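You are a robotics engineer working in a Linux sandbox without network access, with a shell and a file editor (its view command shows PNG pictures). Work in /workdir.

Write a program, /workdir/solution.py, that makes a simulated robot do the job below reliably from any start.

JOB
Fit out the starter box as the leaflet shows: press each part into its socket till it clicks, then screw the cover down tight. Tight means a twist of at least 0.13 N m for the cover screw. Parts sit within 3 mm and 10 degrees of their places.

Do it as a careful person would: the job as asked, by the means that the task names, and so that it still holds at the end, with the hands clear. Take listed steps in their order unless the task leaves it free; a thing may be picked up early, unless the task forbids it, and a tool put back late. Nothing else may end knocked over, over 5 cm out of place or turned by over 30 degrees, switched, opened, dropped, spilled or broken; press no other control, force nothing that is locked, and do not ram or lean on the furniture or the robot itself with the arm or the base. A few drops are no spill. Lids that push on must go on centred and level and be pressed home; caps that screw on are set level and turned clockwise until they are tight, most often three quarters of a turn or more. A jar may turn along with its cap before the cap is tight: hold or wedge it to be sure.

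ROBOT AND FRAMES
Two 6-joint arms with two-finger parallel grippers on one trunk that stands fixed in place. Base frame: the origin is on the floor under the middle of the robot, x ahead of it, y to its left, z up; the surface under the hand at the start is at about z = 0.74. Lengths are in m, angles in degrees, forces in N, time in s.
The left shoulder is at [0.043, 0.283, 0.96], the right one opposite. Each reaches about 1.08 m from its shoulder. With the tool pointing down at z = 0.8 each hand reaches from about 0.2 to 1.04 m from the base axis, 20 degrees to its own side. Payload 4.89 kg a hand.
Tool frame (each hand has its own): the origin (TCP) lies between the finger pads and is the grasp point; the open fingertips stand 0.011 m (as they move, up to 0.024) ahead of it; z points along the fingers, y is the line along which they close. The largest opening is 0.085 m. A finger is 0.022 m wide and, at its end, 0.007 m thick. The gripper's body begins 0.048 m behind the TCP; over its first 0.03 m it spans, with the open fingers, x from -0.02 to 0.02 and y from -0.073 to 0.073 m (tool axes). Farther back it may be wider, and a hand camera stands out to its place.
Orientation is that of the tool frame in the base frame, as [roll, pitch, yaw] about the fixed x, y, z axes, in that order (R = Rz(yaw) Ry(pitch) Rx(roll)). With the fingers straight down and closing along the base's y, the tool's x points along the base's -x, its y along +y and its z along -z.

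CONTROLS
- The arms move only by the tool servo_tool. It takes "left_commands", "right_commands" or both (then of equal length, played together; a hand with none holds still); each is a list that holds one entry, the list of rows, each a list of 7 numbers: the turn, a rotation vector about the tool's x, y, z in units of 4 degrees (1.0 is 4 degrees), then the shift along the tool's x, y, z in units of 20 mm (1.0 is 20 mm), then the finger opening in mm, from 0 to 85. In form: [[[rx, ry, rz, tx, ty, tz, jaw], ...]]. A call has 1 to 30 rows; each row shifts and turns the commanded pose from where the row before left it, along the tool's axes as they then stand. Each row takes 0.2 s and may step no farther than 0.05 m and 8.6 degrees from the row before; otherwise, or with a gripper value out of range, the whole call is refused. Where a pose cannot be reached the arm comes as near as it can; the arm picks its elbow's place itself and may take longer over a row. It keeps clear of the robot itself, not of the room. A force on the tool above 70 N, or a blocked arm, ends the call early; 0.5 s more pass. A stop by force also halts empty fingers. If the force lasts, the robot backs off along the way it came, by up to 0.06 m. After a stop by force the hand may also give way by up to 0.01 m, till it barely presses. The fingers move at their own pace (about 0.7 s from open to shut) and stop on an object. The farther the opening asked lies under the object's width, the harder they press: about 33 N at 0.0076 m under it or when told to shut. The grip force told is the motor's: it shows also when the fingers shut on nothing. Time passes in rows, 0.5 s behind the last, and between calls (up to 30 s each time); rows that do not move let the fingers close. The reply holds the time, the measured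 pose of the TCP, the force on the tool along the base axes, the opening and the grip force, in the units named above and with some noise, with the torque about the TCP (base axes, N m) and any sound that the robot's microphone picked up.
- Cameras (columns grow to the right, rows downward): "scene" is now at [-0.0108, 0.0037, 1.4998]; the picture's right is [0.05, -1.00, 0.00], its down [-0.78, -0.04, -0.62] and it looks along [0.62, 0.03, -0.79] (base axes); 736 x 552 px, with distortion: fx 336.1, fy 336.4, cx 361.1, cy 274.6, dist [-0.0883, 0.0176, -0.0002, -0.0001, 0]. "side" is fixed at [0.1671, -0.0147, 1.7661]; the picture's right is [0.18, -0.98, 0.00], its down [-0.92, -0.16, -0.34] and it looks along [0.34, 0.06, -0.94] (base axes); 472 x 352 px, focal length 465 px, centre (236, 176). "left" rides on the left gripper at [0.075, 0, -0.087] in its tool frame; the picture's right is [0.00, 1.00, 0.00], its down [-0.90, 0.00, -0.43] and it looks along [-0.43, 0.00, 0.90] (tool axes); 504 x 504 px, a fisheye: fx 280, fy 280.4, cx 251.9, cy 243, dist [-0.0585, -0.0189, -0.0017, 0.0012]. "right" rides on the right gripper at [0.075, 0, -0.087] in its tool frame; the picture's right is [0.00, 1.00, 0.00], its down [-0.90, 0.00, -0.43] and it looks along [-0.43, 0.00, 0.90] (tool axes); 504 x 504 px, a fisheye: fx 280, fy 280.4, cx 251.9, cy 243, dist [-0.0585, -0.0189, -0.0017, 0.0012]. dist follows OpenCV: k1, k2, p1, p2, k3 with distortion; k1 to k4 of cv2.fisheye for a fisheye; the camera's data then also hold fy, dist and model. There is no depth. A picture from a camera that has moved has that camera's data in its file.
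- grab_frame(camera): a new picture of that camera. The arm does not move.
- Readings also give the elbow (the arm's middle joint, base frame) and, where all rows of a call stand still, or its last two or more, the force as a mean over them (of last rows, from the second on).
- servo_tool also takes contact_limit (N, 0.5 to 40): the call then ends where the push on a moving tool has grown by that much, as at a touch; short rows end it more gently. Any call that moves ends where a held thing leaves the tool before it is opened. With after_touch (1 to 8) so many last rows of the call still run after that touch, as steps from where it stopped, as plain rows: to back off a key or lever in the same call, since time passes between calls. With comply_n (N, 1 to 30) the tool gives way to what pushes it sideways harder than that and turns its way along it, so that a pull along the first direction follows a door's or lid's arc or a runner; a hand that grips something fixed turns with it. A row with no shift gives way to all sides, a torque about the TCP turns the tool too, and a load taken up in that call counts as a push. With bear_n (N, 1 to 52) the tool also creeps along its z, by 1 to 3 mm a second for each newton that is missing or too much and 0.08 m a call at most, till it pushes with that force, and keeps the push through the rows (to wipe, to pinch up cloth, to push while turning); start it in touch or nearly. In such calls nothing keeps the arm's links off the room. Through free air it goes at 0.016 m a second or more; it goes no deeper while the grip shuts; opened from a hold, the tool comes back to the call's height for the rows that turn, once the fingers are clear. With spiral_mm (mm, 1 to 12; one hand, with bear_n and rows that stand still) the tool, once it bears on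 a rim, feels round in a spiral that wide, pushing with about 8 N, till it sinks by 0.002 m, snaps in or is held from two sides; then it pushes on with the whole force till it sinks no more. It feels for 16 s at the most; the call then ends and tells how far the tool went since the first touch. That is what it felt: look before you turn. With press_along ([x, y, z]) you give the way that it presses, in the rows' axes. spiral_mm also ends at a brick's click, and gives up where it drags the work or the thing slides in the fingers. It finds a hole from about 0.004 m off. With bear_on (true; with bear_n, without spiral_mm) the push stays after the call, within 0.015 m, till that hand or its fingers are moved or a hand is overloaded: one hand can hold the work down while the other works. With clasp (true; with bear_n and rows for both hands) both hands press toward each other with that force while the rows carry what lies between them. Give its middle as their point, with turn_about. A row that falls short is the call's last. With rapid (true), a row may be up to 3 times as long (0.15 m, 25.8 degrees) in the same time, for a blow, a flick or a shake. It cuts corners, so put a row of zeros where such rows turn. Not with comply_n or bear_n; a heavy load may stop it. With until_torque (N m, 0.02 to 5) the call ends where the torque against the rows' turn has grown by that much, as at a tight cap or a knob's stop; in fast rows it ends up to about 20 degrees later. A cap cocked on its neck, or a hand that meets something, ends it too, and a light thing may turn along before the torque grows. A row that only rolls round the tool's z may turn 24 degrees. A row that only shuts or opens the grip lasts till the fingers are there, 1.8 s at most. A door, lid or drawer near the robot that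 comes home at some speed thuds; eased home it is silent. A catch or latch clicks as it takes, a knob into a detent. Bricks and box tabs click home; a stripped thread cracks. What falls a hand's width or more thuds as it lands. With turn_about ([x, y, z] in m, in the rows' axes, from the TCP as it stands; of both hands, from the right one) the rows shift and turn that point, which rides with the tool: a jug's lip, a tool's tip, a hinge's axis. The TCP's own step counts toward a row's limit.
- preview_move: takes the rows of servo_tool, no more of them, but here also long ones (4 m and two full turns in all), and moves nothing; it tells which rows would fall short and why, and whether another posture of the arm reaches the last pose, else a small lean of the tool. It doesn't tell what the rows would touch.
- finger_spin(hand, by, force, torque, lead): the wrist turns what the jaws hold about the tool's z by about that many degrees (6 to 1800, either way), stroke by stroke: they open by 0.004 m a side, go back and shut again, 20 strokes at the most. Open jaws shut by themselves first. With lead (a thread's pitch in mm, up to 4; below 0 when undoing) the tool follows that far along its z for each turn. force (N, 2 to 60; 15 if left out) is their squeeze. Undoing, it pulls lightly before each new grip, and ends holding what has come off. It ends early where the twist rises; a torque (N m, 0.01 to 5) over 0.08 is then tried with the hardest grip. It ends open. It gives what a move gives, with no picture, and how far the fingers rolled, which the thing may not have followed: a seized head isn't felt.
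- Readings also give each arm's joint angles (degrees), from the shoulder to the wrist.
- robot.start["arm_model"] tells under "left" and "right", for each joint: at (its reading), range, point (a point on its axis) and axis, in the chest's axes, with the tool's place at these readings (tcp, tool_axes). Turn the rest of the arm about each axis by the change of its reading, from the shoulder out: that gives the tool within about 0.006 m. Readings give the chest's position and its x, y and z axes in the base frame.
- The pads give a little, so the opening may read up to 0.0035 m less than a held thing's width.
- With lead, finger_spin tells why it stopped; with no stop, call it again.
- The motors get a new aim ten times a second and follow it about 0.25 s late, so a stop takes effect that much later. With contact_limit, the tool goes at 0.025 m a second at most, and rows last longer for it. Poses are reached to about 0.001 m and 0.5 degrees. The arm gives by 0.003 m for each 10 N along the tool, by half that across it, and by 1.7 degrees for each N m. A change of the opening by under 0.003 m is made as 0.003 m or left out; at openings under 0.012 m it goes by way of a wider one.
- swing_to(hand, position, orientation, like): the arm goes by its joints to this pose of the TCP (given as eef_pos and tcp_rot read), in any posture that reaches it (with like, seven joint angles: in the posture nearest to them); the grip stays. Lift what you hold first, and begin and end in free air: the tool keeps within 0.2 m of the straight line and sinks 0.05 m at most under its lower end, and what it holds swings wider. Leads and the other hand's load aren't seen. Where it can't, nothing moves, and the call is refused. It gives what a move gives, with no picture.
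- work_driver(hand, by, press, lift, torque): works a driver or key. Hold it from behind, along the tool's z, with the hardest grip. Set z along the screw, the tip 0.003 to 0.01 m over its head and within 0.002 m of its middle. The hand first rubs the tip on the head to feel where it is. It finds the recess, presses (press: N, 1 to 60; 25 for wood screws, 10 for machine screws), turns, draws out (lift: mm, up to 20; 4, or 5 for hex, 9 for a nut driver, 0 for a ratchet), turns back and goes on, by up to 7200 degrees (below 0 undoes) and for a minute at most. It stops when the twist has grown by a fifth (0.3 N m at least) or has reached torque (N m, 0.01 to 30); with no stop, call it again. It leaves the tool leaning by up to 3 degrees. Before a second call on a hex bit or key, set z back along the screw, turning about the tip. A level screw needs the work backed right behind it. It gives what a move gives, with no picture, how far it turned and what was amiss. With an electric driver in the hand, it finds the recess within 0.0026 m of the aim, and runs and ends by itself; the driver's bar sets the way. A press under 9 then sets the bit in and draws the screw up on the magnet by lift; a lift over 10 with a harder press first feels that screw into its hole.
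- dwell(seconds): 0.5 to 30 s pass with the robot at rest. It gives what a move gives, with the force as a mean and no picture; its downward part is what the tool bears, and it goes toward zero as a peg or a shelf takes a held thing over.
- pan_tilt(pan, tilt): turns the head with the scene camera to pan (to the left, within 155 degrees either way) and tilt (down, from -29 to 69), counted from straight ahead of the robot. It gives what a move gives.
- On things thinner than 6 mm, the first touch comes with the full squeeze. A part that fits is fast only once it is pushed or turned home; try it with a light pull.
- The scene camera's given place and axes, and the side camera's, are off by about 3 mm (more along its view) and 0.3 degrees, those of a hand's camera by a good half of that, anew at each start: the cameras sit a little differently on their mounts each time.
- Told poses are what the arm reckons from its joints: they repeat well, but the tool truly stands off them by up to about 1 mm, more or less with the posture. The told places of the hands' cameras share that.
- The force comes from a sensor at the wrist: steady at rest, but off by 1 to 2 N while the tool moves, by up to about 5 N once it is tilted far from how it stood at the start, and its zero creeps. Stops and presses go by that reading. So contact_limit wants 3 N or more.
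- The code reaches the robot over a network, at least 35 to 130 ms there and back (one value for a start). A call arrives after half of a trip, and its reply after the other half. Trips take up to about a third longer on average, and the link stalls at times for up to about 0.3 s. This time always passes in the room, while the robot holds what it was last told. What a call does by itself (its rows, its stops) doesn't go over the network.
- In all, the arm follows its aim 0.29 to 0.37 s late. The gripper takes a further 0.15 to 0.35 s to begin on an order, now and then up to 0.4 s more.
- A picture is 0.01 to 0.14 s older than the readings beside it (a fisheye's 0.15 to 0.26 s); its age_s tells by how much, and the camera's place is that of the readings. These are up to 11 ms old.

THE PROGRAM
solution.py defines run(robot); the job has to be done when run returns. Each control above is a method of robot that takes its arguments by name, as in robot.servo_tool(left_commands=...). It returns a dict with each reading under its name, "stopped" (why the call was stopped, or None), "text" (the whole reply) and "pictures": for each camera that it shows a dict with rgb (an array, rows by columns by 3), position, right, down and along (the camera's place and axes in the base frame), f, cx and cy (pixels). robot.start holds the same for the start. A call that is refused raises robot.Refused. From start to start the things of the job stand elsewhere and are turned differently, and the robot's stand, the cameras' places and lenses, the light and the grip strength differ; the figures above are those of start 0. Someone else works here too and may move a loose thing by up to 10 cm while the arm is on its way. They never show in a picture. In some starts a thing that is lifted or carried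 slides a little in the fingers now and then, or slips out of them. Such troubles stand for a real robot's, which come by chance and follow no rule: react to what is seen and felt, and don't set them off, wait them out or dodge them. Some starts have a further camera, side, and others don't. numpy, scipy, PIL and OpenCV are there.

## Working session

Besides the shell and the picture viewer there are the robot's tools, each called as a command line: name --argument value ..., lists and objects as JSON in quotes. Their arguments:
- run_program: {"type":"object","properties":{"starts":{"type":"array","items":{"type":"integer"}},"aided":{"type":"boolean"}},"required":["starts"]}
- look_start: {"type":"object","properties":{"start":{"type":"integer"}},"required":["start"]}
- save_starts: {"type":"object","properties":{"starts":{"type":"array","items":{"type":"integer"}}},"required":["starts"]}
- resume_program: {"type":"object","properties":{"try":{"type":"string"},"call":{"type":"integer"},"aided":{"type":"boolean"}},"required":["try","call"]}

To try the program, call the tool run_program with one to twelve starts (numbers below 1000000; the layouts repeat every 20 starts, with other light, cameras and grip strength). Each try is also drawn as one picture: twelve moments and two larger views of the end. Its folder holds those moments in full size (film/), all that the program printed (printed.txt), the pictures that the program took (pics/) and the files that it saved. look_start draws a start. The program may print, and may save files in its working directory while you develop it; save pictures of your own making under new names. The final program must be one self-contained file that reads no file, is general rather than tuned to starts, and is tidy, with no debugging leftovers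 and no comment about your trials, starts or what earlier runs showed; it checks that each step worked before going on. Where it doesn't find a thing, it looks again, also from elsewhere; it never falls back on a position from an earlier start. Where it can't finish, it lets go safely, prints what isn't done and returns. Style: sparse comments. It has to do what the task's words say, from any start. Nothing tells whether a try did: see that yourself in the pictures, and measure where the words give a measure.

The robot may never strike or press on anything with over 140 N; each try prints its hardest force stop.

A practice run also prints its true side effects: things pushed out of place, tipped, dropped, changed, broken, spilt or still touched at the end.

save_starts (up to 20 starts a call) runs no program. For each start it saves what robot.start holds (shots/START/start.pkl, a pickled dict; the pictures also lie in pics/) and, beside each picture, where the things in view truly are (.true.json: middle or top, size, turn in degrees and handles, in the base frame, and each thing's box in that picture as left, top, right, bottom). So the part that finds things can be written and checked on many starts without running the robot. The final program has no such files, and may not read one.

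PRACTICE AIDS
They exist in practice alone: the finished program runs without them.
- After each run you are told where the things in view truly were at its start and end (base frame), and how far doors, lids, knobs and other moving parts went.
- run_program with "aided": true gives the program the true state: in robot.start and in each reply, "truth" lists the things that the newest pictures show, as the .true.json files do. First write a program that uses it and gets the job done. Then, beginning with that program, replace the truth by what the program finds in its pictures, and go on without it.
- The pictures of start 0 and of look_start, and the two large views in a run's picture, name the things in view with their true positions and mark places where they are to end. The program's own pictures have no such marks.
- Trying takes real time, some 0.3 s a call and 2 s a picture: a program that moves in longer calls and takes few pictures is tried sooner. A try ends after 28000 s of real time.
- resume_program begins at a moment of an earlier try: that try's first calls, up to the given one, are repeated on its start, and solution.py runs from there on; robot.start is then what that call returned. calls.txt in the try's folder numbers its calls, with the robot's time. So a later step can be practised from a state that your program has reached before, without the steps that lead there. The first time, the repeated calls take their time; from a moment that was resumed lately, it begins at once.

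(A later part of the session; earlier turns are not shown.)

run_program --starts '[0,1,2,3,4,5,6,7,8,9]' --aided true

```text
start 0: the program ran to its end; ended at 69 s after 39 calls; force stops 0; side effects: none; picture: runs/010_start0/film.png
truly, at the start (base frame, m): starter cover middle [0.575, 0.332, 0.798], turned 4.0 degrees; start capacitor middle [0.633, -0.34, 0.757], turned 133.0 degrees; air switch middle [0.734, -0.24, 0.758], turned 168.0 degrees; start relay middle [0.677, -0.069, 0.768], turned 10.0 degrees; surge module middle [0.678, 0.002, 0.766], turned -91.0 degrees; overload breaker middle [0.708, -0.314, 0.748], turned 43.0 degrees; red jumper middle [0.514, -0.236, 0.764], turned 153.0 degrees; yellow jumper middle [0.411, -0.202, 0.747], turned -102.0 degrees; green jumper middle [0.458, -0.206, 0.764], turned 127.0 degrees; cartridge fuse middle [0.57, -0.217, 0.768], turned 0.0 degrees; cartridge fuse middle [0.57, -0.271, 0.768], turned 0.0 degrees; cover screw middle [0.498, 0.192, 0.772], turned -90.0 degrees; cover screw middle [0.498, -0.11, 0.772], turned -90.0 degrees; starter base middle [0.545, 0.045, 0.793], turned -90.0 degrees; starter kit board middle [0.57, 0.045, 0.755], turned -90.0 degrees; shop towel middle [0.646, -0.483, 0.756], its own corners [[0.672, -0.504, 0.741], [0.706, -0.416, 0.772], [0.666, -0.375, 0.741], [0.547, -0.589, 0.741]], 27% lying open
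truly, at the end (base frame, m): starter cover middle [0.575, 0.332, 0.798], turned 4.0 degrees; start capacitor middle [0.633, -0.34, 0.757], turned 133.0 degrees; air switch middle [0.734, -0.24, 0.758], turned 168.0 degrees; start relay middle [0.677, -0.069, 0.768], turned 10.0 degrees; surge module middle [0.678, 0.002, 0.766], turned -91.0 degrees; overload breaker middle [0.708, -0.314, 0.748], turned 43.0 degrees; red jumper middle [0.514, -0.236, 0.764], turned 153.0 degrees; yellow jumper middle [0.411, -0.202, 0.747], turned -102.0 degrees; green jumper middle [0.458, -0.206, 0.764], turned 127.0 degrees; cartridge fuse middle [0.57, -0.217, 0.768], turned 0.0 degrees; cartridge fuse middle [0.57, -0.271, 0.768], turned 0.0 degrees; cover screw middle [0.498, 0.192, 0.772], turned -90.0 degrees; cover screw middle [0.498, -0.11, 0.772], turned -90.0 degrees; crumpled work shirt middle [0.629, 0.532, 0.786], its own corners (two of the hem, then the upper outer ends) [[0.586, 0.433, 0.742], [0.605, 0.465, 0.741], [0.669, 0.435, 0.771], [0.655, 0.436, 0.744]], the middle of its top edge [0.65, 0.59, 0.819], 13% lying open; shop towel middle [0.646, -0.483, 0.756], its own corners [[0.672, -0.504, 0.741], [0.706, -0.416, 0.772], [0.666, -0.375, 0.741], [0.547, -0.589, 0.741]], 27% lying open

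start 1: the program ran to its end; ended at 73 s after 39 calls; force stops 0; side effects: none; picture: runs/010_start1/film.png
truly, at the start (base frame, m): starter cover middle [0.57, 0.29, 0.798], turned 0.0 degrees; start capacitor middle [0.652, -0.206, 0.774], turned 87.0 degrees; air switch middle [0.646, -0.341, 0.755], turned 68.0 degrees; start relay middle [0.704, -0.262, 0.761], turned 0.0 degrees; surge module middle [0.665, -0.051, 0.766], turned 18.0 degrees; overload breaker middle [0.578, -0.342, 0.748], turned 165.0 degrees; red jumper middle [0.454, -0.157, 0.764], turned -156.0 degrees; yellow jumper middle [0.424, -0.113, 0.747], turned -137.0 degrees; green jumper middle [0.396, -0.206, 0.75], turned 17.0 degrees; cartridge fuse middle [0.57, -0.217, 0.768], turned 0.0 degrees; cartridge fuse middle [0.57, -0.271, 0.768], turned 0.0 degrees; cover screw middle [0.498, 0.192, 0.772], turned -90.0 degrees; cover screw middle [0.498, -0.11, 0.772], turned -90.0 degrees; shop towel middle [0.646, -0.483, 0.756], its own corners [[0.672, -0.504, 0.741], [0.706, -0.416, 0.772], [0.666, -0.375, 0.741], [0.547, -0.589, 0.741]], 27% lying open; starter base middle [0.545, 0.045, 0.793], turned -90.0 degrees; starter kit board middle [0.57, 0.045, 0.755], turned -90.0 degrees
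truly, at the end (base frame, m): starter cover middle [0.57, 0.29, 0.798], turned 0.0 degrees; start capacitor middle [0.652, -0.206, 0.774], turned 87.0 degrees; air switch middle [0.646, -0.341, 0.755], turned 68.0 degrees; start relay middle [0.704, -0.262, 0.761], turned 0.0 degrees; surge module middle [0.665, -0.051, 0.766], turned 18.0 degrees; overload breaker middle [0.578, -0.342, 0.748], turned 165.0 degrees; red jumper middle [0.454, -0.157, 0.764], turned -156.0 degrees; yellow jumper middle [0.424, -0.113, 0.747], turned -137.0 degrees; green jumper middle [0.396, -0.206, 0.75], turned 17.0 degrees; cartridge fuse middle [0.57, -0.217, 0.768], turned 0.0 degrees; cartridge fuse middle [0.57, -0.271, 0.768], turned 0.0 degrees; cover screw middle [0.498, 0.192, 0.772], turned -90.0 degrees; cover screw middle [0.498, -0.11, 0.772], turned -90.0 degrees; crumpled work shirt middle [0.629, 0.532, 0.786], its own corners (two of the hem, then the upper outer ends) [[0.586, 0.433, 0.742], [0.605, 0.465, 0.741], [0.669, 0.435, 0.771], [0.655, 0.436, 0.744]], the middle of its top edge [0.65, 0.59, 0.819], 13% lying open; shop towel middle [0.646, -0.483, 0.756], its own corners [[0.672, -0.504, 0.741], [0.706, -0.416, 0.772], [0.666, -0.375, 0.741], [0.547, -0.589, 0.741]], 27% lying open

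start 2: the program ran to its end; ended at 71 s after 39 calls; force stops 0; side effects: none; picture: runs/010_start2/film.png
truly, at the start (base frame, m): starter cover middle [0.62, 0.24, 0.798], turned 0.0 degrees; start capacitor middle [0.606, -0.378, 0.757], turned 180.0 degrees; air switch middle [0.695, -0.211, 0.771], turned -127.0 degrees; start relay middle [0.727, -0.394, 0.751], turned 135.0 degrees; surge module middle [0.68, -0.309, 0.766], turned 121.0 degrees; overload breaker middle [0.778, -0.239, 0.748], turned 84.0 degrees; red jumper middle [0.455, -0.353, 0.747], turned 156.0 degrees; yellow jumper middle [0.543, -0.323, 0.764], turned -123.0 degrees; green jumper middle [0.587, -0.223, 0.764], turned -44.0 degrees; cartridge fuse middle [0.62, -0.267, 0.768], turned 0.0 degrees; cartridge fuse middle [0.62, -0.321, 0.768], turned 0.0 degrees; cover screw middle [0.548, 0.142, 0.772], turned -90.0 degrees; cover screw middle [0.548, -0.16, 0.772], turned -90.0 degrees; starter base middle [0.595, -0.005, 0.793], turned -90.0 degrees; starter kit board middle [0.62, -0.005, 0.755], turned -90.0 degrees; shop towel middle [0.696, -0.532, 0.756], its own corners [[0.722, -0.554, 0.741], [0.756, -0.465, 0.772], [0.716, -0.425, 0.741], [0.598, -0.639, 0.741]], 27% lying open
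truly, at the end (base frame, m): starter cover middle [0.62, 0.24, 0.798], turned 0.0 degrees; start capacitor middle [0.606, -0.378, 0.757], turned 180.0 degrees; air switch middle [0.695, -0.211, 0.771], turned -127.0 degrees; start relay middle [0.727, -0.394, 0.751], turned 135.0 degrees; surge module middle [0.68, -0.309, 0.766], turned 121.0 degrees; overload breaker middle [0.778, -0.239, 0.748], turned 84.0 degrees; red jumper middle [0.455, -0.353, 0.747], turned 156.0 degrees; yellow jumper middle [0.543, -0.323, 0.764], turned -123.0 degrees; green jumper middle [0.587, -0.223, 0.764], turned -44.0 degrees; cartridge fuse middle [0.62, -0.267, 0.768], turned 0.0 degrees; cartridge fuse middle [0.62, -0.321, 0.768], turned 0.0 degrees; cover screw middle [0.548, 0.142, 0.772], turned -90.0 degrees; cover screw middle [0.548, -0.16, 0.772], turned -90.0 degrees; crumpled work shirt middle [0.679, 0.482, 0.786], its own corners (two of the hem, then the upper outer ends) [[0.636, 0.384, 0.742], [0.654, 0.415, 0.741], [0.718, 0.385, 0.771], [0.704, 0.386, 0.744]], the middle of its top edge [0.7, 0.54, 0.819], 13% lying open

start 3: the program ran to its end; ended at 72 s after 39 calls; force stops 0; side effects: none; picture: runs/010_start3/film.png
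truly, at the start (base frame, m): starter cover middle [0.57, 0.39, 0.798], turned 0.0 degrees; start capacitor middle [0.68, -0.223, 0.757], turned -78.0 degrees; air switch middle [0.656, -0.038, 0.771], turned -34.0 degrees; start relay middle [0.554, -0.254, 0.751], turned 55.0 degrees; surge module middle [0.68, 0.1, 0.766], turned -26.0 degrees; overload breaker middle [0.681, -0.107, 0.765], turned 5.0 degrees; red jumper middle [0.538, -0.022, 0.764], turned 15.0 degrees; yellow jumper middle [0.433, -0.115, 0.747], turned -160.0 degrees; green jumper middle [0.429, -0.214, 0.752], turned -172.0 degrees; cartridge fuse middle [0.57, -0.117, 0.768], turned 0.0 degrees; cartridge fuse middle [0.57, -0.171, 0.768], turned 0.0 degrees; cover screw middle [0.498, 0.292, 0.772], turned -90.0 degrees; cover screw middle [0.498, -0.01, 0.772], turned -90.0 degrees; starter base middle [0.545, 0.145, 0.793], turned -90.0 degrees; starter kit board middle [0.57, 0.145, 0.755], turned -90.0 degrees; starter box leaflet middle [0.825, 0.185, 0.873], turned -92.0 degrees
truly, at the end (base frame, m): starter cover middle [0.57, 0.39, 0.798], turned 0.0 degrees; start capacitor middle [0.68, -0.223, 0.757], turned -78.0 degrees; air switch middle [0.656, -0.038, 0.771], turned -34.0 degrees; start relay middle [0.554, -0.254, 0.751], turned 55.0 degrees; surge module middle [0.68, 0.1, 0.766], turned -26.0 degrees; overload breaker middle [0.681, -0.107, 0.765], turned 5.0 degrees; red jumper middle [0.538, -0.022, 0.764], turned 15.0 degrees; yellow jumper middle [0.433, -0.115, 0.747], turned -160.0 degrees; green jumper middle [0.429, -0.214, 0.752], turned -172.0 degrees; cartridge fuse middle [0.57, -0.117, 0.768], turned 0.0 degrees; cartridge fuse middle [0.57,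 -0.171, 0.768], turned 0.0 degrees; cover screw middle [0.498, 0.292, 0.772], turned -90.0 degrees; cover screw middle [0.498, -0.01, 0.772], turned -90.0 degrees; crumpled work shirt middle [0.629, 0.632, 0.786], its own corners (two of the hem, then the upper outer ends) [[0.586, 0.533, 0.742], [0.605, 0.565, 0.741], [0.669, 0.535, 0.771], [0.655, 0.536, 0.744]], the middle of its top edge [0.65, 0.69, 0.819], 13% lying open; shop towel middle [0.646, -0.383, 0.756], its own corners [[0.672, -0.404, 0.741], [0.706, -0.316, 0.772], [0.666, -0.275, 0.741], [0.547, -0.489, 0.741]], 27% lying open

start 4: the program ran to its end; ended at 71 s after 39 calls; force stops 0; side effects: none; picture: runs/010_start4/film.png
truly, at the start (base frame, m): starter cover middle [0.67, 0.34, 0.798], turned 0.0 degrees; start capacitor middle [0.77, 0.116, 0.774], turned -163.0 degrees; air switch middle [0.683, -0.101, 0.771], turned -167.0 degrees; start relay middle [0.804, -0.268, 0.751], turned -45.0 degrees; surge module middle [0.753, -0.268, 0.758], turned -90.0 degrees; overload breaker middle [0.748, -0.007, 0.765], turned 173.0 degrees; red jumper middle [0.51, -0.094, 0.747], turned -130.0 degrees; yellow jumper middle [0.557, -0.157, 0.764], turned 127.0 degrees; green jumper middle [0.51, -0.039, 0.747], turned 38.0 degrees; cartridge fuse middle [0.67, -0.167, 0.768], turned 0.0 degrees; cartridge fuse middle [0.67, -0.221, 0.768], turned 0.0 degrees; cover screw middle [0.598, 0.242, 0.772], turned -90.0 degrees; cover screw middle [0.598, -0.06, 0.772], turned -90.0 degrees; shop towel middle [0.746, -0.432, 0.756], its own corners [[0.772, -0.454, 0.741], [0.806, -0.365, 0.772], [0.766, -0.325, 0.741], [0.647, -0.539, 0.741]], 27% lying open; starter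 base middle [0.645, 0.095, 0.793], turned -90.0 degrees; starter kit board middle [0.67, 0.095, 0.755], turned -90.0 degrees
truly, at the end (base frame, m): starter cover middle [0.67, 0.34, 0.798], turned 0.0 degrees; start capacitor middle [0.77, 0.116, 0.774], turned -163.0 degrees; air switch middle [0.683, -0.101, 0.771], turned -167.0 degrees; start relay middle [0.804, -0.268, 0.751], turned -45.0 degrees; surge module middle [0.753, -0.268, 0.758], turned -90.0 degrees; overload breaker middle [0.748, -0.007, 0.765], turned 173.0 degrees; red jumper middle [0.51, -0.094, 0.747], turned -130.0 degrees; yellow jumper middle [0.557, -0.157, 0.764], turned 127.0 degrees; green jumper middle [0.51, -0.039, 0.747], turned 38.0 degrees; cartridge fuse middle [0.67, -0.167, 0.768], turned 0.0 degrees; cartridge fuse middle [0.67, -0.221, 0.768], turned 0.0 degrees; cover screw middle [0.598, 0.242, 0.772], turned -90.0 degrees; cover screw middle [0.598, -0.06, 0.772], turned -90.0 degrees; crumpled work shirt middle [0.728, 0.582, 0.786], its own corners (two of the hem, then the upper outer ends) [[0.686, 0.484, 0.742], [0.704, 0.515, 0.741], [0.768, 0.485, 0.771], [0.754, 0.486, 0.744]], the middle of its top edge [0.75, 0.64, 0.819], 13% lying open

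start 5: the program ran to its end; ended at 71 s after 39 calls; force stops 0; side effects: none; picture: runs/010_start5/film.png
truly, at the start (base frame, m): starter cover middle [0.62, 0.24, 0.798], turned 0.0 degrees; start capacitor middle [0.715, -0.105, 0.774], turned -150.0 degrees; air switch middle [0.716, -0.303, 0.771], turned -7.0 degrees; start relay middle [0.735, -0.379, 0.751], turned 152.0 degrees; surge module middle [0.776, -0.252, 0.749], turned 15.0 degrees; overload breaker middle [0.721, -0.011, 0.765], turned 148.0 degrees; red jumper middle [0.536, -0.374, 0.752], turned -5.0 degrees; yellow jumper middle [0.569, -0.383, 0.752], turned -127.0 degrees; green jumper middle [0.549, -0.234, 0.764], turned 119.0 degrees; cartridge fuse middle [0.62, -0.267, 0.768], turned 0.0 degrees; cartridge fuse middle [0.62, -0.321, 0.768], turned 0.0 degrees; cover screw middle [0.548, 0.142, 0.772], turned -90.0 degrees; cover screw middle [0.548, -0.16, 0.772], turned -90.0 degrees; starter base middle [0.595, -0.005, 0.793], turned -90.0 degrees; starter kit board middle [0.62, -0.005, 0.755], turned -90.0 degrees; starter box leaflet middle [0.879, 0.029, 0.873], turned -85.0 degrees
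truly, at the end (base frame, m): starter cover middle [0.62, 0.24, 0.798], turned 0.0 degrees; start capacitor middle [0.715, -0.105, 0.774], turned -150.0 degrees; air switch middle [0.716, -0.303, 0.771], turned -7.0 degrees; start relay middle [0.735, -0.379, 0.751], turned 152.0 degrees; surge module middle [0.776, -0.252, 0.749], turned 15.0 degrees; overload breaker middle [0.721, -0.011, 0.765], turned 148.0 degrees; red jumper middle [0.536, -0.374, 0.752], turned -5.0 degrees; yellow jumper middle [0.569, -0.383, 0.752], turned -127.0 degrees; green jumper middle [0.549, -0.234, 0.764], turned 119.0 degrees; cartridge fuse middle [0.62, -0.267, 0.768], turned 0.0 degrees; cartridge fuse middle [0.62, -0.321, 0.768], turned 0.0 degrees; cover screw middle [0.548, 0.142, 0.772], turned -90.0 degrees; cover screw middle [0.548, -0.16, 0.772], turned -90.0 degrees; crumpled work shirt middle [0.679, 0.482, 0.786], its own corners (two of the hem, then the upper outer ends) [[0.636, 0.384, 0.742], [0.654, 0.415, 0.741], [0.718, 0.385, 0.771], [0.704, 0.386, 0.744]], the middle of its top edge [0.7, 0.54, 0.819], 13% lying open

start 6: the program ran to its end; ended at 73 s after 39 calls; force stops 0; side effects: none; picture: runs/010_start6/film.png
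truly, at the start (base frame, m): starter cover middle [0.57, 0.29, 0.798], turned 0.0 degrees; start capacitor middle [0.737, -0.261, 0.757], turned -103.0 degrees; air switch middle [0.636, -0.11, 0.771], turned -128.0 degrees; start relay middle [0.685, -0.331, 0.751], turned -135.0 degrees; surge module middle [0.578, -0.317, 0.761], turned -90.0 degrees; overload breaker middle [0.661, -0.228, 0.765], turned -174.0 degrees; red jumper middle [0.454, -0.032, 0.764], turned -179.0 degrees; yellow jumper middle [0.473, -0.303, 0.764], turned -74.0 degrees; green jumper middle [0.452, -0.124, 0.764], turned 177.0 degrees; cartridge fuse middle [0.57, -0.217, 0.768], turned 0.0 degrees; cartridge fuse middle [0.57, -0.271, 0.768], turned 0.0 degrees; cover screw middle [0.498, 0.192, 0.772], turned -90.0 degrees; cover screw middle [0.498, -0.11, 0.772], turned -90.0 degrees; shop towel middle [0.646, -0.483, 0.756], its own corners [[0.672, -0.504, 0.741], [0.706, -0.416, 0.772], [0.666, -0.375, 0.741], [0.547, -0.589, 0.741]], 27% lying open; starter base middle [0.545, 0.045, 0.793], turned -90.0 degrees; starter kit board middle [0.57, 0.045, 0.755], turned -90.0 degrees
truly, at the end (base frame, m): starter cover middle [0.57, 0.29, 0.798], turned 0.0 degrees; start capacitor middle [0.737, -0.261, 0.757], turned -103.0 degrees; air switch middle [0.636, -0.11, 0.771], turned -128.0 degrees; start relay middle [0.685, -0.331, 0.751], turned -135.0 degrees; surge module middle [0.578, -0.317, 0.761], turned -90.0 degrees; overload breaker middle [0.661, -0.228, 0.765], turned -174.0 degrees; red jumper middle [0.454, -0.032, 0.764], turned -179.0 degrees; yellow jumper middle [0.473, -0.303, 0.764], turned -74.0 degrees; green jumper middle [0.452, -0.124, 0.764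], turned 177.0 degrees; cartridge fuse middle [0.57, -0.217, 0.768], turned 0.0 degrees; cartridge fuse middle [0.57, -0.271, 0.768], turned 0.0 degrees; cover screw middle [0.498, 0.192, 0.772], turned -90.0 degrees; cover screw middle [0.498, -0.11, 0.772], turned -90.0 degrees; crumpled work shirt middle [0.629, 0.532, 0.786], its own corners (two of the hem, then the upper outer ends) [[0.586, 0.433, 0.742], [0.605, 0.465, 0.741], [0.669, 0.435, 0.771], [0.655, 0.436, 0.744]], the middle of its top edge [0.65, 0.59, 0.819], 13% lying open; shop towel middle [0.646, -0.483, 0.756], its own corners [[0.672, -0.504, 0.741], [0.706, -0.416, 0.772], [0.666, -0.375, 0.741], [0.547, -0.589, 0.741]], 27% lying open

start 7: the program ran to its end; ended at 71 s after 39 calls; force stops 0; side effects: none; picture: runs/010_start7/film.png
truly, at the start (base frame, m): starter cover middle [0.57, 0.34, 0.798], turned 0.0 degrees; start capacitor middle [0.733, -0.166, 0.757], turned -23.0 degrees; air switch middle [0.667, 0.095, 0.771], turned -31.0 degrees; start relay middle [0.552, -0.11, 0.768], turned -103.0 degrees; surge module middle [0.65, 0.002, 0.766], turned 95.0 degrees; overload breaker middle [0.725, -0.022, 0.748], turned 164.0 degrees; red jumper middle [0.504, -0.122, 0.764], turned 12.0 degrees; yellow jumper middle [0.438, 0.068, 0.75], turned 163.0 degrees; green jumper middle [0.433, -0.274, 0.747], turned -132.0 degrees; cartridge fuse middle [0.57, -0.167, 0.768], turned 0.0 degrees; cartridge fuse middle [0.57, -0.221, 0.768], turned 0.0 degrees; cover screw middle [0.498, 0.242, 0.772], turned -90.0 degrees; cover screw middle [0.498, -0.06, 0.772], turned -90.0 degrees; shop towel middle [0.646, -0.432, 0.756], its own corners [[0.672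, -0.454, 0.741], [0.706, -0.365, 0.772], [0.666, -0.325, 0.741], [0.547, -0.539, 0.741]], 27% lying open; starter box leaflet middle [0.835, 0.161, 0.873], turned -87.0 degrees; starter base middle [0.545, 0.095, 0.793], turned -90.0 degrees
truly, at the end (base frame, m): starter cover middle [0.57, 0.34, 0.798], turned 0.0 degrees; start capacitor middle [0.733, -0.166, 0.757], turned -23.0 degrees; air switch middle [0.667, 0.095, 0.771], turned -31.0 degrees; start relay middle [0.552, -0.11, 0.768], turned -103.0 degrees; surge module middle [0.65, 0.002, 0.766], turned 95.0 degrees; overload breaker middle [0.725, -0.022, 0.748], turned 164.0 degrees; red jumper middle [0.504, -0.122, 0.764], turned 12.0 degrees; yellow jumper middle [0.438, 0.068, 0.75], turned 163.0 degrees; green jumper middle [0.433, -0.274, 0.747], turned -132.0 degrees; cartridge fuse middle [0.57, -0.167, 0.768], turned 0.0 degrees; cartridge fuse middle [0.57, -0.221, 0.768], turned 0.0 degrees; cover screw middle [0.498, 0.242, 0.772], turned -90.0 degrees; cover screw middle [0.498, -0.06, 0.772], turned -90.0 degrees; crumpled work shirt middle [0.628, 0.582, 0.786], its own corners (two of the hem, then the upper outer ends) [[0.586, 0.484, 0.742], [0.604, 0.515, 0.741], [0.668, 0.485, 0.771], [0.654, 0.486, 0.744]], the middle of its top edge [0.65, 0.64, 0.819], 13% lying open; shop towel middle [0.646, -0.432, 0.756], its own corners [[0.672, -0.454, 0.741], [0.706, -0.365, 0.772], [0.666, -0.325, 0.741], [0.547, -0.539, 0.741]], 27% lying open

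start 8: the program ran to its end; ended at 69 s after 39 calls; force stops 0; side effects: none; picture: runs/010_start8/film.png
truly, at the start (base frame, m): starter cover middle [0.57, 0.24, 0.798], turned 0.0 degrees; start capacitor middle [0.679, -0.384, 0.757], turned -56.0 degrees; air switch middle [0.71, -0.314, 0.755], turned -19.0 degrees; start relay middle [0.745, -0.22, 0.751], turned 18.0 degrees; surge module middle [0.657, -0.099, 0.766], turned 158.0 degrees; overload breaker middle [0.646, -0.256, 0.765], turned 155.0 degrees; red jumper middle [0.404, -0.152, 0.747], turned -131.0 degrees; yellow jumper middle [0.457, -0.364, 0.757], turned -90.0 degrees; green jumper middle [0.41, -0.188, 0.747], turned -99.0 degrees; cartridge fuse middle [0.57, -0.267, 0.768], turned 0.0 degrees; cartridge fuse middle [0.57, -0.321, 0.768], turned 0.0 degrees; cover screw middle [0.498, 0.142, 0.772], turned -90.0 degrees; cover screw middle [0.498, -0.16, 0.772], turned -90.0 degrees; shop towel middle [0.646, -0.533, 0.756], its own corners [[0.672, -0.554, 0.741], [0.706, -0.466, 0.772], [0.666, -0.425, 0.741], [0.547, -0.639, 0.741]], 27% lying open; starter base middle [0.545, -0.005, 0.793], turned -90.0 degrees; starter kit board middle [0.57, -0.005, 0.755], turned -90.0 degrees
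truly, at the end (base frame, m): starter cover middle [0.57, 0.24, 0.798], turned 0.0 degrees; start capacitor middle [0.679, -0.384, 0.757], turned -56.0 degrees; air switch middle [0.71, -0.314, 0.755], turned -19.0 degrees; start relay middle [0.745, -0.22, 0.751], turned 18.0 degrees; surge module middle [0.657, -0.099, 0.766], turned 158.0 degrees; overload breaker middle [0.646, -0.256, 0.765], turned 155.0 degrees; red jumper middle [0.404, -0.152, 0.747], turned -131.0 degrees; yellow jumper middle [0.457, -0.364, 0.757], turned -90.0 degrees; green jumper middle [0.41, -0.188, 0.747], turned -99.0 degrees; cartridge fuse middle [0.57, -0.267, 0.768], turned 0.0 degrees; cartridge fuse middle [0.57, -0.321, 0.768], turned 0.0 degrees; cover screw middle [0.498, 0.142, 0.772], turned -90.0 degrees; cover screw middle [0.498, -0.16, 0.772], turned -90.0 degrees; crumpled work shirt middle [0.629, 0.482, 0.786], its own corners (two of the hem, then the upper outer ends) [[0.586, 0.383, 0.742], [0.605, 0.415, 0.741], [0.669, 0.385, 0.771], [0.655, 0.386, 0.744]], the middle of its top edge [0.65, 0.54, 0.819], 13% lying open; shop towel middle [0.646, -0.533, 0.756], its own corners [[0.672, -0.554, 0.741], [0.706, -0.466, 0.772], [0.666, -0.425, 0.741], [0.547, -0.639, 0.741]], 27% lying open

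start 9: the program ran to its end; ended at 72 s after 39 calls; force stops 0; side effects: none; picture: runs/010_start9/film.png
truly, at the start (base frame, m): starter cover middle [0.62, 0.29, 0.798], turned 0.0 degrees; start capacitor middle [0.77, -0.314, 0.757], turned -76.0 degrees; air switch middle [0.632, -0.332, 0.755], turned -154.0 degrees; start relay middle [0.717, -0.051, 0.768], turned -66.0 degrees; surge module middle [0.638, -0.174, 0.766], turned 96.0 degrees; overload breaker middle [0.719, -0.012, 0.765], turned -174.0 degrees; red jumper middle [0.485, -0.057, 0.747], turned 166.0 degrees; yellow jumper middle [0.527, -0.236, 0.764], turned 112.0 degrees; green jumper middle [0.478, -0.168, 0.747], turned 101.0 degrees; cartridge fuse middle [0.62, -0.217, 0.768], turned 0.0 degrees; cartridge fuse middle [0.62, -0.271, 0.768], turned 0.0 degrees; cover screw middle [0.548, 0.192, 0.772], turned -90.0 degrees; cover screw middle [0.548, -0.11, 0.772], turned -90.0 degrees; starter base middle [0.595, 0.045, 0.793], turned -90.0 degrees; starter kit board middle [0.62, 0.045, 0.755], turned -90.0 degrees; shop towel middle [0.696, -0.482, 0.756], its own corners [[0.722, -0.504, 0.741], [0.756, -0.415, 0.772], [0.716, -0.375, 0.741], [0.597, -0.589, 0.741]], 27% lying open
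truly, at the end (base frame, m): starter cover middle [0.62, 0.29, 0.798], turned 0.0 degrees; start capacitor middle [0.77, -0.314, 0.757], turned -76.0 degrees; air switch middle [0.632, -0.332, 0.755], turned -154.0 degrees; start relay middle [0.717, -0.051, 0.768], turned -66.0 degrees; surge module middle [0.638, -0.174, 0.766], turned 96.0 degrees; overload breaker middle [0.719, -0.012, 0.765], turned -174.0 degrees; red jumper middle [0.485, -0.057, 0.747], turned 166.0 degrees; yellow jumper middle [0.527, -0.236, 0.764], turned 112.0 degrees; green jumper middle [0.478, -0.168, 0.747], turned 101.0 degrees; cartridge fuse middle [0.62, -0.217, 0.768], turned 0.0 degrees; cartridge fuse middle [0.62, -0.271, 0.768], turned 0.0 degrees; cover screw middle [0.548, 0.192, 0.772], turned -90.0 degrees; cover screw middle [0.548, -0.11, 0.772], turned -90.0 degrees; crumpled work shirt middle [0.679, 0.532, 0.786], its own corners (two of the hem, then the upper outer ends) [[0.636, 0.434, 0.742], [0.654, 0.465, 0.741], [0.718, 0.435, 0.771], [0.704, 0.436, 0.744]], the middle of its top edge [0.7, 0.59, 0.819], 13% lying open
```

```bash
ls /workdir/runs; df -h /workdir | tail -1
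```

```text
002_start3
003_start2
004_start4
005_start3
006_start3
007_start2
008_start2
009_start2
010_start0
010_start1
010_start2
010_start3
010_start4
010_start5
010_start6
010_start7
010_start8
010_start9
/dev/vda        252G  1.9G   80G   3% /
```

```bash
cd /workdir && ls -la . dev runs tmp | head -150
```

```text
.:
total 44
drwxr-xr-x  8 agent agent 4096 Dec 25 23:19 .
drwxr-xr-x 22 root  root  4096 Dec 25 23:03 ..
drwxr-xr-x  2 agent agent 4096 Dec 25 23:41 dev
drwxr-xr-x  2 agent agent 4096 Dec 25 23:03 pics
drwxr-xr-x 20 agent agent 4096 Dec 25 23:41 runs
drwxr-xr-x 22 agent agent 4096 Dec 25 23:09 shots
-rw-r--r--  1 agent agent 5059 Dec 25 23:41 solution.py
drwxr-xr-x  3 agent agent 4096 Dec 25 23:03 start0
drwxr-xr-x  2 agent agent 4096 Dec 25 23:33 tmp

dev:
total 64
drwxr-xr-x 2 agent agent 4096 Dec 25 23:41 .
drwxr-xr-x 8 agent agent 4096 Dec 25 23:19 ..
-rw-r--r-- 1 agent agent 2197 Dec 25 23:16 ba.py
-rw-r--r-- 1 agent agent 2872 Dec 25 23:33 ba2.py
-rw-r--r-- 1 agent agent 1417 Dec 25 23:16 cam.py
-rw-r--r-- 1 agent agent  988 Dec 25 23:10 e1.py
-rw-r--r-- 1 agent agent 1390 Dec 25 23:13 e2.py
-rw-r--r-- 1 agent agent 1616 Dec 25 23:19 e3.py
-rw-r--r-- 1 agent agent 1601 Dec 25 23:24 e4.py
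-rw-r--r-- 1 agent agent  946 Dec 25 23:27 e5.py
-rw-r--r-- 1 agent agent 2139 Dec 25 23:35 e6.py
-rw-r--r-- 1 agent agent 1121 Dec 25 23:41 e7.py
-rw-r--r-- 1 agent agent 2172 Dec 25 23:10 lib0.py
-rw-r--r-- 1 agent agent 3938 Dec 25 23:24 lib1.py
-rw-r--r-- 1 agent agent  539 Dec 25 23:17 s2.py
-rw-r--r-- 1 agent agent 1060 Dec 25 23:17 sweep.py

runs:
total 80
drwxr-xr-x 20 agent agent 4096 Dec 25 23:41 .
drwxr-xr-x  8 agent agent 4096 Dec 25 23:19 ..
drwxr-xr-x  4 agent agent 4096 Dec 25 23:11 002_start3
drwxr-xr-x  4 agent agent 4096 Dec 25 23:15 003_start2
drwxr-xr-x  4 agent agent 4096 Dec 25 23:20 004_start4
drwxr-xr-x  4 agent agent 4096 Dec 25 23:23 005_start3
drwxr-xr-x  4 agent agent 4096 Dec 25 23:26 006_start3
drwxr-xr-x  4 agent agent 4096 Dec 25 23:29 007_start2
drwxr-xr-x  4 agent agent 4096 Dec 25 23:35 008_start2
drwxr-xr-x  4 agent agent 4096 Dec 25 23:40 009_start2
drwxr-xr-x  4 agent agent 4096 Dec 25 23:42 010_start0
drwxr-xr-x  4 agent agent 4096 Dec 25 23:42 010_start1
drwxr-xr-x  4 agent agent 4096 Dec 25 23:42 010_start2
drwxr-xr-x  4 agent agent 4096 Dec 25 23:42 010_start3
drwxr-xr-x  4 agent agent 4096 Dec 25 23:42 010_start4
drwxr-xr-x  4 agent agent 4096 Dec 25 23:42 010_start5
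drwxr-xr-x  4 agent agent 4096 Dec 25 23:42 010_start6
drwxr-xr-x  4 agent agent 4096 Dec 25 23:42 010_start7
drwxr-xr-x  4 agent agent 4096 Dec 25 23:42 010_start8
drwxr-xr-x  4 agent agent 4096 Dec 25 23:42 010_start9

tmp:
total 8364
drwxr-xr-x 2 agent agent    4096 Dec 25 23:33 .
drwxr-xr-x 8 agent agent    4096 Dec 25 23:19 ..
-rw-r--r-- 1 agent agent  976174 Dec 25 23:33 a.png
-rw-r--r-- 1 agent agent 1431712 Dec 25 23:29 b.png
-rw-r--r-- 1 agent agent 2061236 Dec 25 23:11 c.png
-rw-r--r-- 1 agent agent     176 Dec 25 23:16 cal2.npy
-rw-r--r-- 1 agent agent     176 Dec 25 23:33 cal2L.npy
-rw-r--r-- 1 agent agent 2669829 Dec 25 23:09 m0.png
-rw-r--r-- 1 agent agent 1398136 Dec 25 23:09 m1.png
```

```bash
cd /workdir && cat dev/lib1.py dev/cam.py dev/e7.py
```

```text
import numpy as np, cv2, pickle, time
from scipy.spatial.transform import Rotation as Rot

def rpy(a): return Rot.from_euler('xyz', a, degrees=True).as_matrix()
def rv(v): return cv2.Rodrigues(np.asarray(v,float))[0]
def Rz(a): return rv([0,0,np.radians(a)])
def Ry(a): return rv([0,np.radians(a),0])
def Rx(a): return rv([np.radians(a),0,0])
def unit(v): return v/np.linalg.norm(v,axis=-1,keepdims=True)
DOWN=np.diag([-1.,1,-1]); UP=np.array([0,0,1.])
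CAM_P=np.array([0.075,0,-0.087])
CAM_R=np.array([[0,1,0],[-0.9026,0,-0.4305],[-0.4305,0,0.9026]]).T
def tip(w): return 0.0243-0.055+np.sqrt(0.055**2-(w/2-0.0066)**2)

class Arm:
    def __init__(s,robot,side):
        s.r=robot; s.side=side; s.take(robot.start); s.jaw=min(85,s.w*1000); s.cp=s.p.copy(); s.cR=s.R.copy()
        s.root=np.array(robot.start['arm_model'][side]['point'][0])+robot.start['chest position']; s.sg=1 if side=='right' else -1
        s.pics=[]
    def take(s,o):
        s.o=o; s.p=np.array(o[s.side+'_eef_pos']); s.R=rpy(o[s.side+'_tcp_rot']); s.w=o[s.side+'_gripper_width']
        s.f=np.array(o[s.side+'_wrist_force']); s.q=o[s.side+'_joint angles']; s.t=np.array(o[s.side+'_ft_torque'])
    def link(s,p,z):
        W=p-0.242*z-s.root; th=np.arctan2(W[1],W[0])-s.sg*np.arcsin(0.127/np.hypot(W[0],W[1]))
        return unit(np.cross(z,[-np.sin(th),np.cos(th),0]))
    def twist(s,p,R):
        a=s.link(p,R[:,2]); return np.arctan2(a@R[:,1],-a@R[:,0])
    def path(s,p,R,step=0.04,ang=8):
        t0,t1=s.twist(s.cp,s.cR),s.twist(p,R)
        n=max(1,int(np.ceil(np.linalg.norm(p-s.cp)/step)))
        while True:
            out=[]
            for u in np.arange(1,n+1)/n:
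                q=s.cp+u*(p-s.cp); z=unit(s.cR[:,2]*(1-u)+R[:,2]*u); a=s.link(q,z); b=np.cross(z,a); t=t0+u*(t1-t0)
                x=-a*np.cos(t)-b*np.sin(t); out.append((q,np.array([x,np.cross(z,x),z]).T))
            Rs=[s.cR]+[o[1] for o in out]
            m=max(np.degrees(np.linalg.norm(cv2.Rodrigues(a.T@b)[0])) for a,b in zip(Rs,Rs[1:]))
            if m<=ang: return out
            n=max(n+1,int(n*m/ang))
    def run(s,poses,jaw=None,**k):
        jaw=s.jaw if jaw is None else jaw
        for i in range(0,len(poses),30):
            rows=[]
            for p,R in poses[i:i+30]:
                rows.append([float(v) for v in (*np.degrees(Rot.from_matrix(s.cR.T@R).as_rotvec())/4,*(s.cR.T@(p-s.cp)/0.02),jaw)]); s.cp,s.cR=p,R
            o=s.r.servo_tool(**{s.side+'_commands':[rows]},**k); s.take(o); s.jaw=jaw
            if o['stopped'] or k.get('bear_n'):
                s.cp=s.p.copy(); break
        return o
    def go(s,p,R=None,jaw=None,step=0.04,ang=8,still=0,**k):
        R=s.cR if R is None else R; p=np.array(p,float)
        if not k and np.linalg.norm(s.p-s.cp)>0.01: print('off',s.p-s.cp)
        return s.run(s.path(p,R,step,ang)+[(p,R)]*still,jaw,**k)
    def fix(s):
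        s.take(s.r.dwell(seconds=0.5)); p,R=s.cp,s.cR; s.cp,s.cR=s.p.copy(),s.R.copy(); s.go(p,R,still=2)
    def stay(s,n=1,jaw=None,**k): return s.run([(s.cp,s.cR)]*n,jaw,**k)
    def up(s,z,**k): return s.go([s.cp[0],s.cp[1],z],**k)
    def pic(s,tag='',cam=None):
        cam=cam or s.side
        o=s.r.grab_frame(camera=cam); p=o['pictures'][cam]; p.update(tag=tag,tp=s.p.copy(),tR=s.R.copy(),w=s.w,truth=o.get('truth')); s.pics.append(p); return p
    def say(s,tag,O=np.zeros(3)):
        o=s.o; extra={k:v for k,v in o.items() if not any(k.startswith(a) for a in('left','right','chest','head','text','pictures','truth','time','stopped in','stops')) and v}
        extra={k:(v[:60] if isinstance(v,str) else v) for k,v in extra.items()}
        print(tag,np.round((s.p-O)*1000,1),'w',round(s.w*1000,1),'F',s.f,'T',s.t,extra or '')
    def cam_to(s,pos,target,down):
        z=np.asarray(target,float)-pos; z/=np.linalg.norm(z); y=down-z*np.dot(down,z); y/=np.linalg.norm(y)
        Rc=np.array([np.cross(y,z),y,z]).T; R=Rc@CAM_R.T
        return np.asarray(pos)-R@CAM_P,R
import numpy as np, cv2
from scipy.spatial.transform import Rotation as Rot
def rv(v): return Rot.from_rotvec(v).as_matrix()
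def camR(p):
    R=np.array([p['right'],p['down'],p['along']]).T
    u,_,vt=np.linalg.svd(R); return u@vt
def proj(p,X,cal=np.zeros(6)):
    R=camR(p); c=np.asarray(p['position'])+R@cal[:3]; R=R@rv(cal[3:])
    Y=(np.asarray(X)-c)@R
    r=np.hypot(Y[...,0],Y[...,1])+1e-12
    if p.get('model')=='fisheye':
        t=np.arctan2(r,Y[...,2]); k=p['dist']; t2=t*t
        s=t*(1+t2*(k[0]+t2*(k[1]+t2*(k[2]+t2*k[3]))))/r
    else:
        k=p.get('dist',[0,0,0,0,0]); r2=(r/Y[...,2])**2; s=(1+r2*(k[0]+r2*k[1]))/Y[...,2]
    return np.stack([p['cx']+p['f']*s*Y[...,0],p['cy']+p.get('fy',p['f'])*s*Y[...,1]],-1)
def ortho(p,c,w,h,res,cal=np.zeros(6)):
    # up = +x, right = -y
    u=(np.arange(int(w/res))-int(w/res)/2+.5)*res; v=(np.arange(int(h/res))-int(h/res)/2+.5)*res
    X=np.stack(np.broadcast_arrays(c[0]-v[:,None],c[1]-u[None,:],c[2]),-1)
    m=proj(p,X,cal).astype(np.float32)
    return cv2.remap(p['rgb'],m[...,0],m[...,1],cv2.INTER_CUBIC)
def look(p,c,size,n,cal=np.zeros(6),up=(0,0,1)):
    z=np.asarray(c)-p['position']; z/=np.linalg.norm(z); x=np.cross(z,up); x/=np.linalg.norm(x); y=np.cross(z,x)
    u=(np.arange(n)-n/2+.5)*size/n
    X=c+u[None,:,None]*x+u[:,None,None]*y
    m=proj(p,X,cal).astype(np.float32)
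    return cv2.remap(p['rgb'],m[...,0],m[...,1],cv2.INTER_CUBIC)
def run(robot):
    A=Arm(robot,'right'); L=Arm(robot,'left')
    T={t['name']:t for t in robot.start['truth']}
    O=np.array(T['starter cover']['centre'])-[0.025,0.245,0] if 'starter base' not in T else np.array(T['starter base']['centre']); O[2]=0.757
    def loc(x,y,z): return O+np.array([x,y,z])/1000
    def shot(A,tag,c,yaw,tilt=0):
        R=Rz(yaw)@DOWN@Ry(tilt); A.go(loc(*c)-R@CAM_P,R,still=3); A.pic(tag)
    shot(L,'cover',(-70,245,250),0); shot(L,'cover',(25,330,250),-90); shot(L,'cover',(25,150,250),90)
    shot(L,'base',(0,-30,190),90); shot(L,'base',(-110,0,170),0,-20); shot(L,'base',(0,40,190),-90); shot(L,'base',(0,0,190),0,25)
    L.go([0.38,O[1]+0.4,1.05],DOWN)
    shot(A,'base',(0,-30,190),90); shot(A,'base',(-110,0,170),0,-20); shot(A,'base',(0,40,190),-90); shot(A,'base',(0,0,190),0,25)
    for c,yaw in (((25,0,250),-90),((90,-60,250),0),((-110,-60,250),0),((-110,-330,250),0),((90,-330,250),0),((25,-400,250),90),((25,-200,250),90)): shot(A,'survey',c,yaw)
    A.go([0.36,-0.42,1.05],DOWN,still=2); A.pic('scene','scene')
    pickle.dump((A.pics,L.pics,robot.start),open('e7.pkl','wb'))
```

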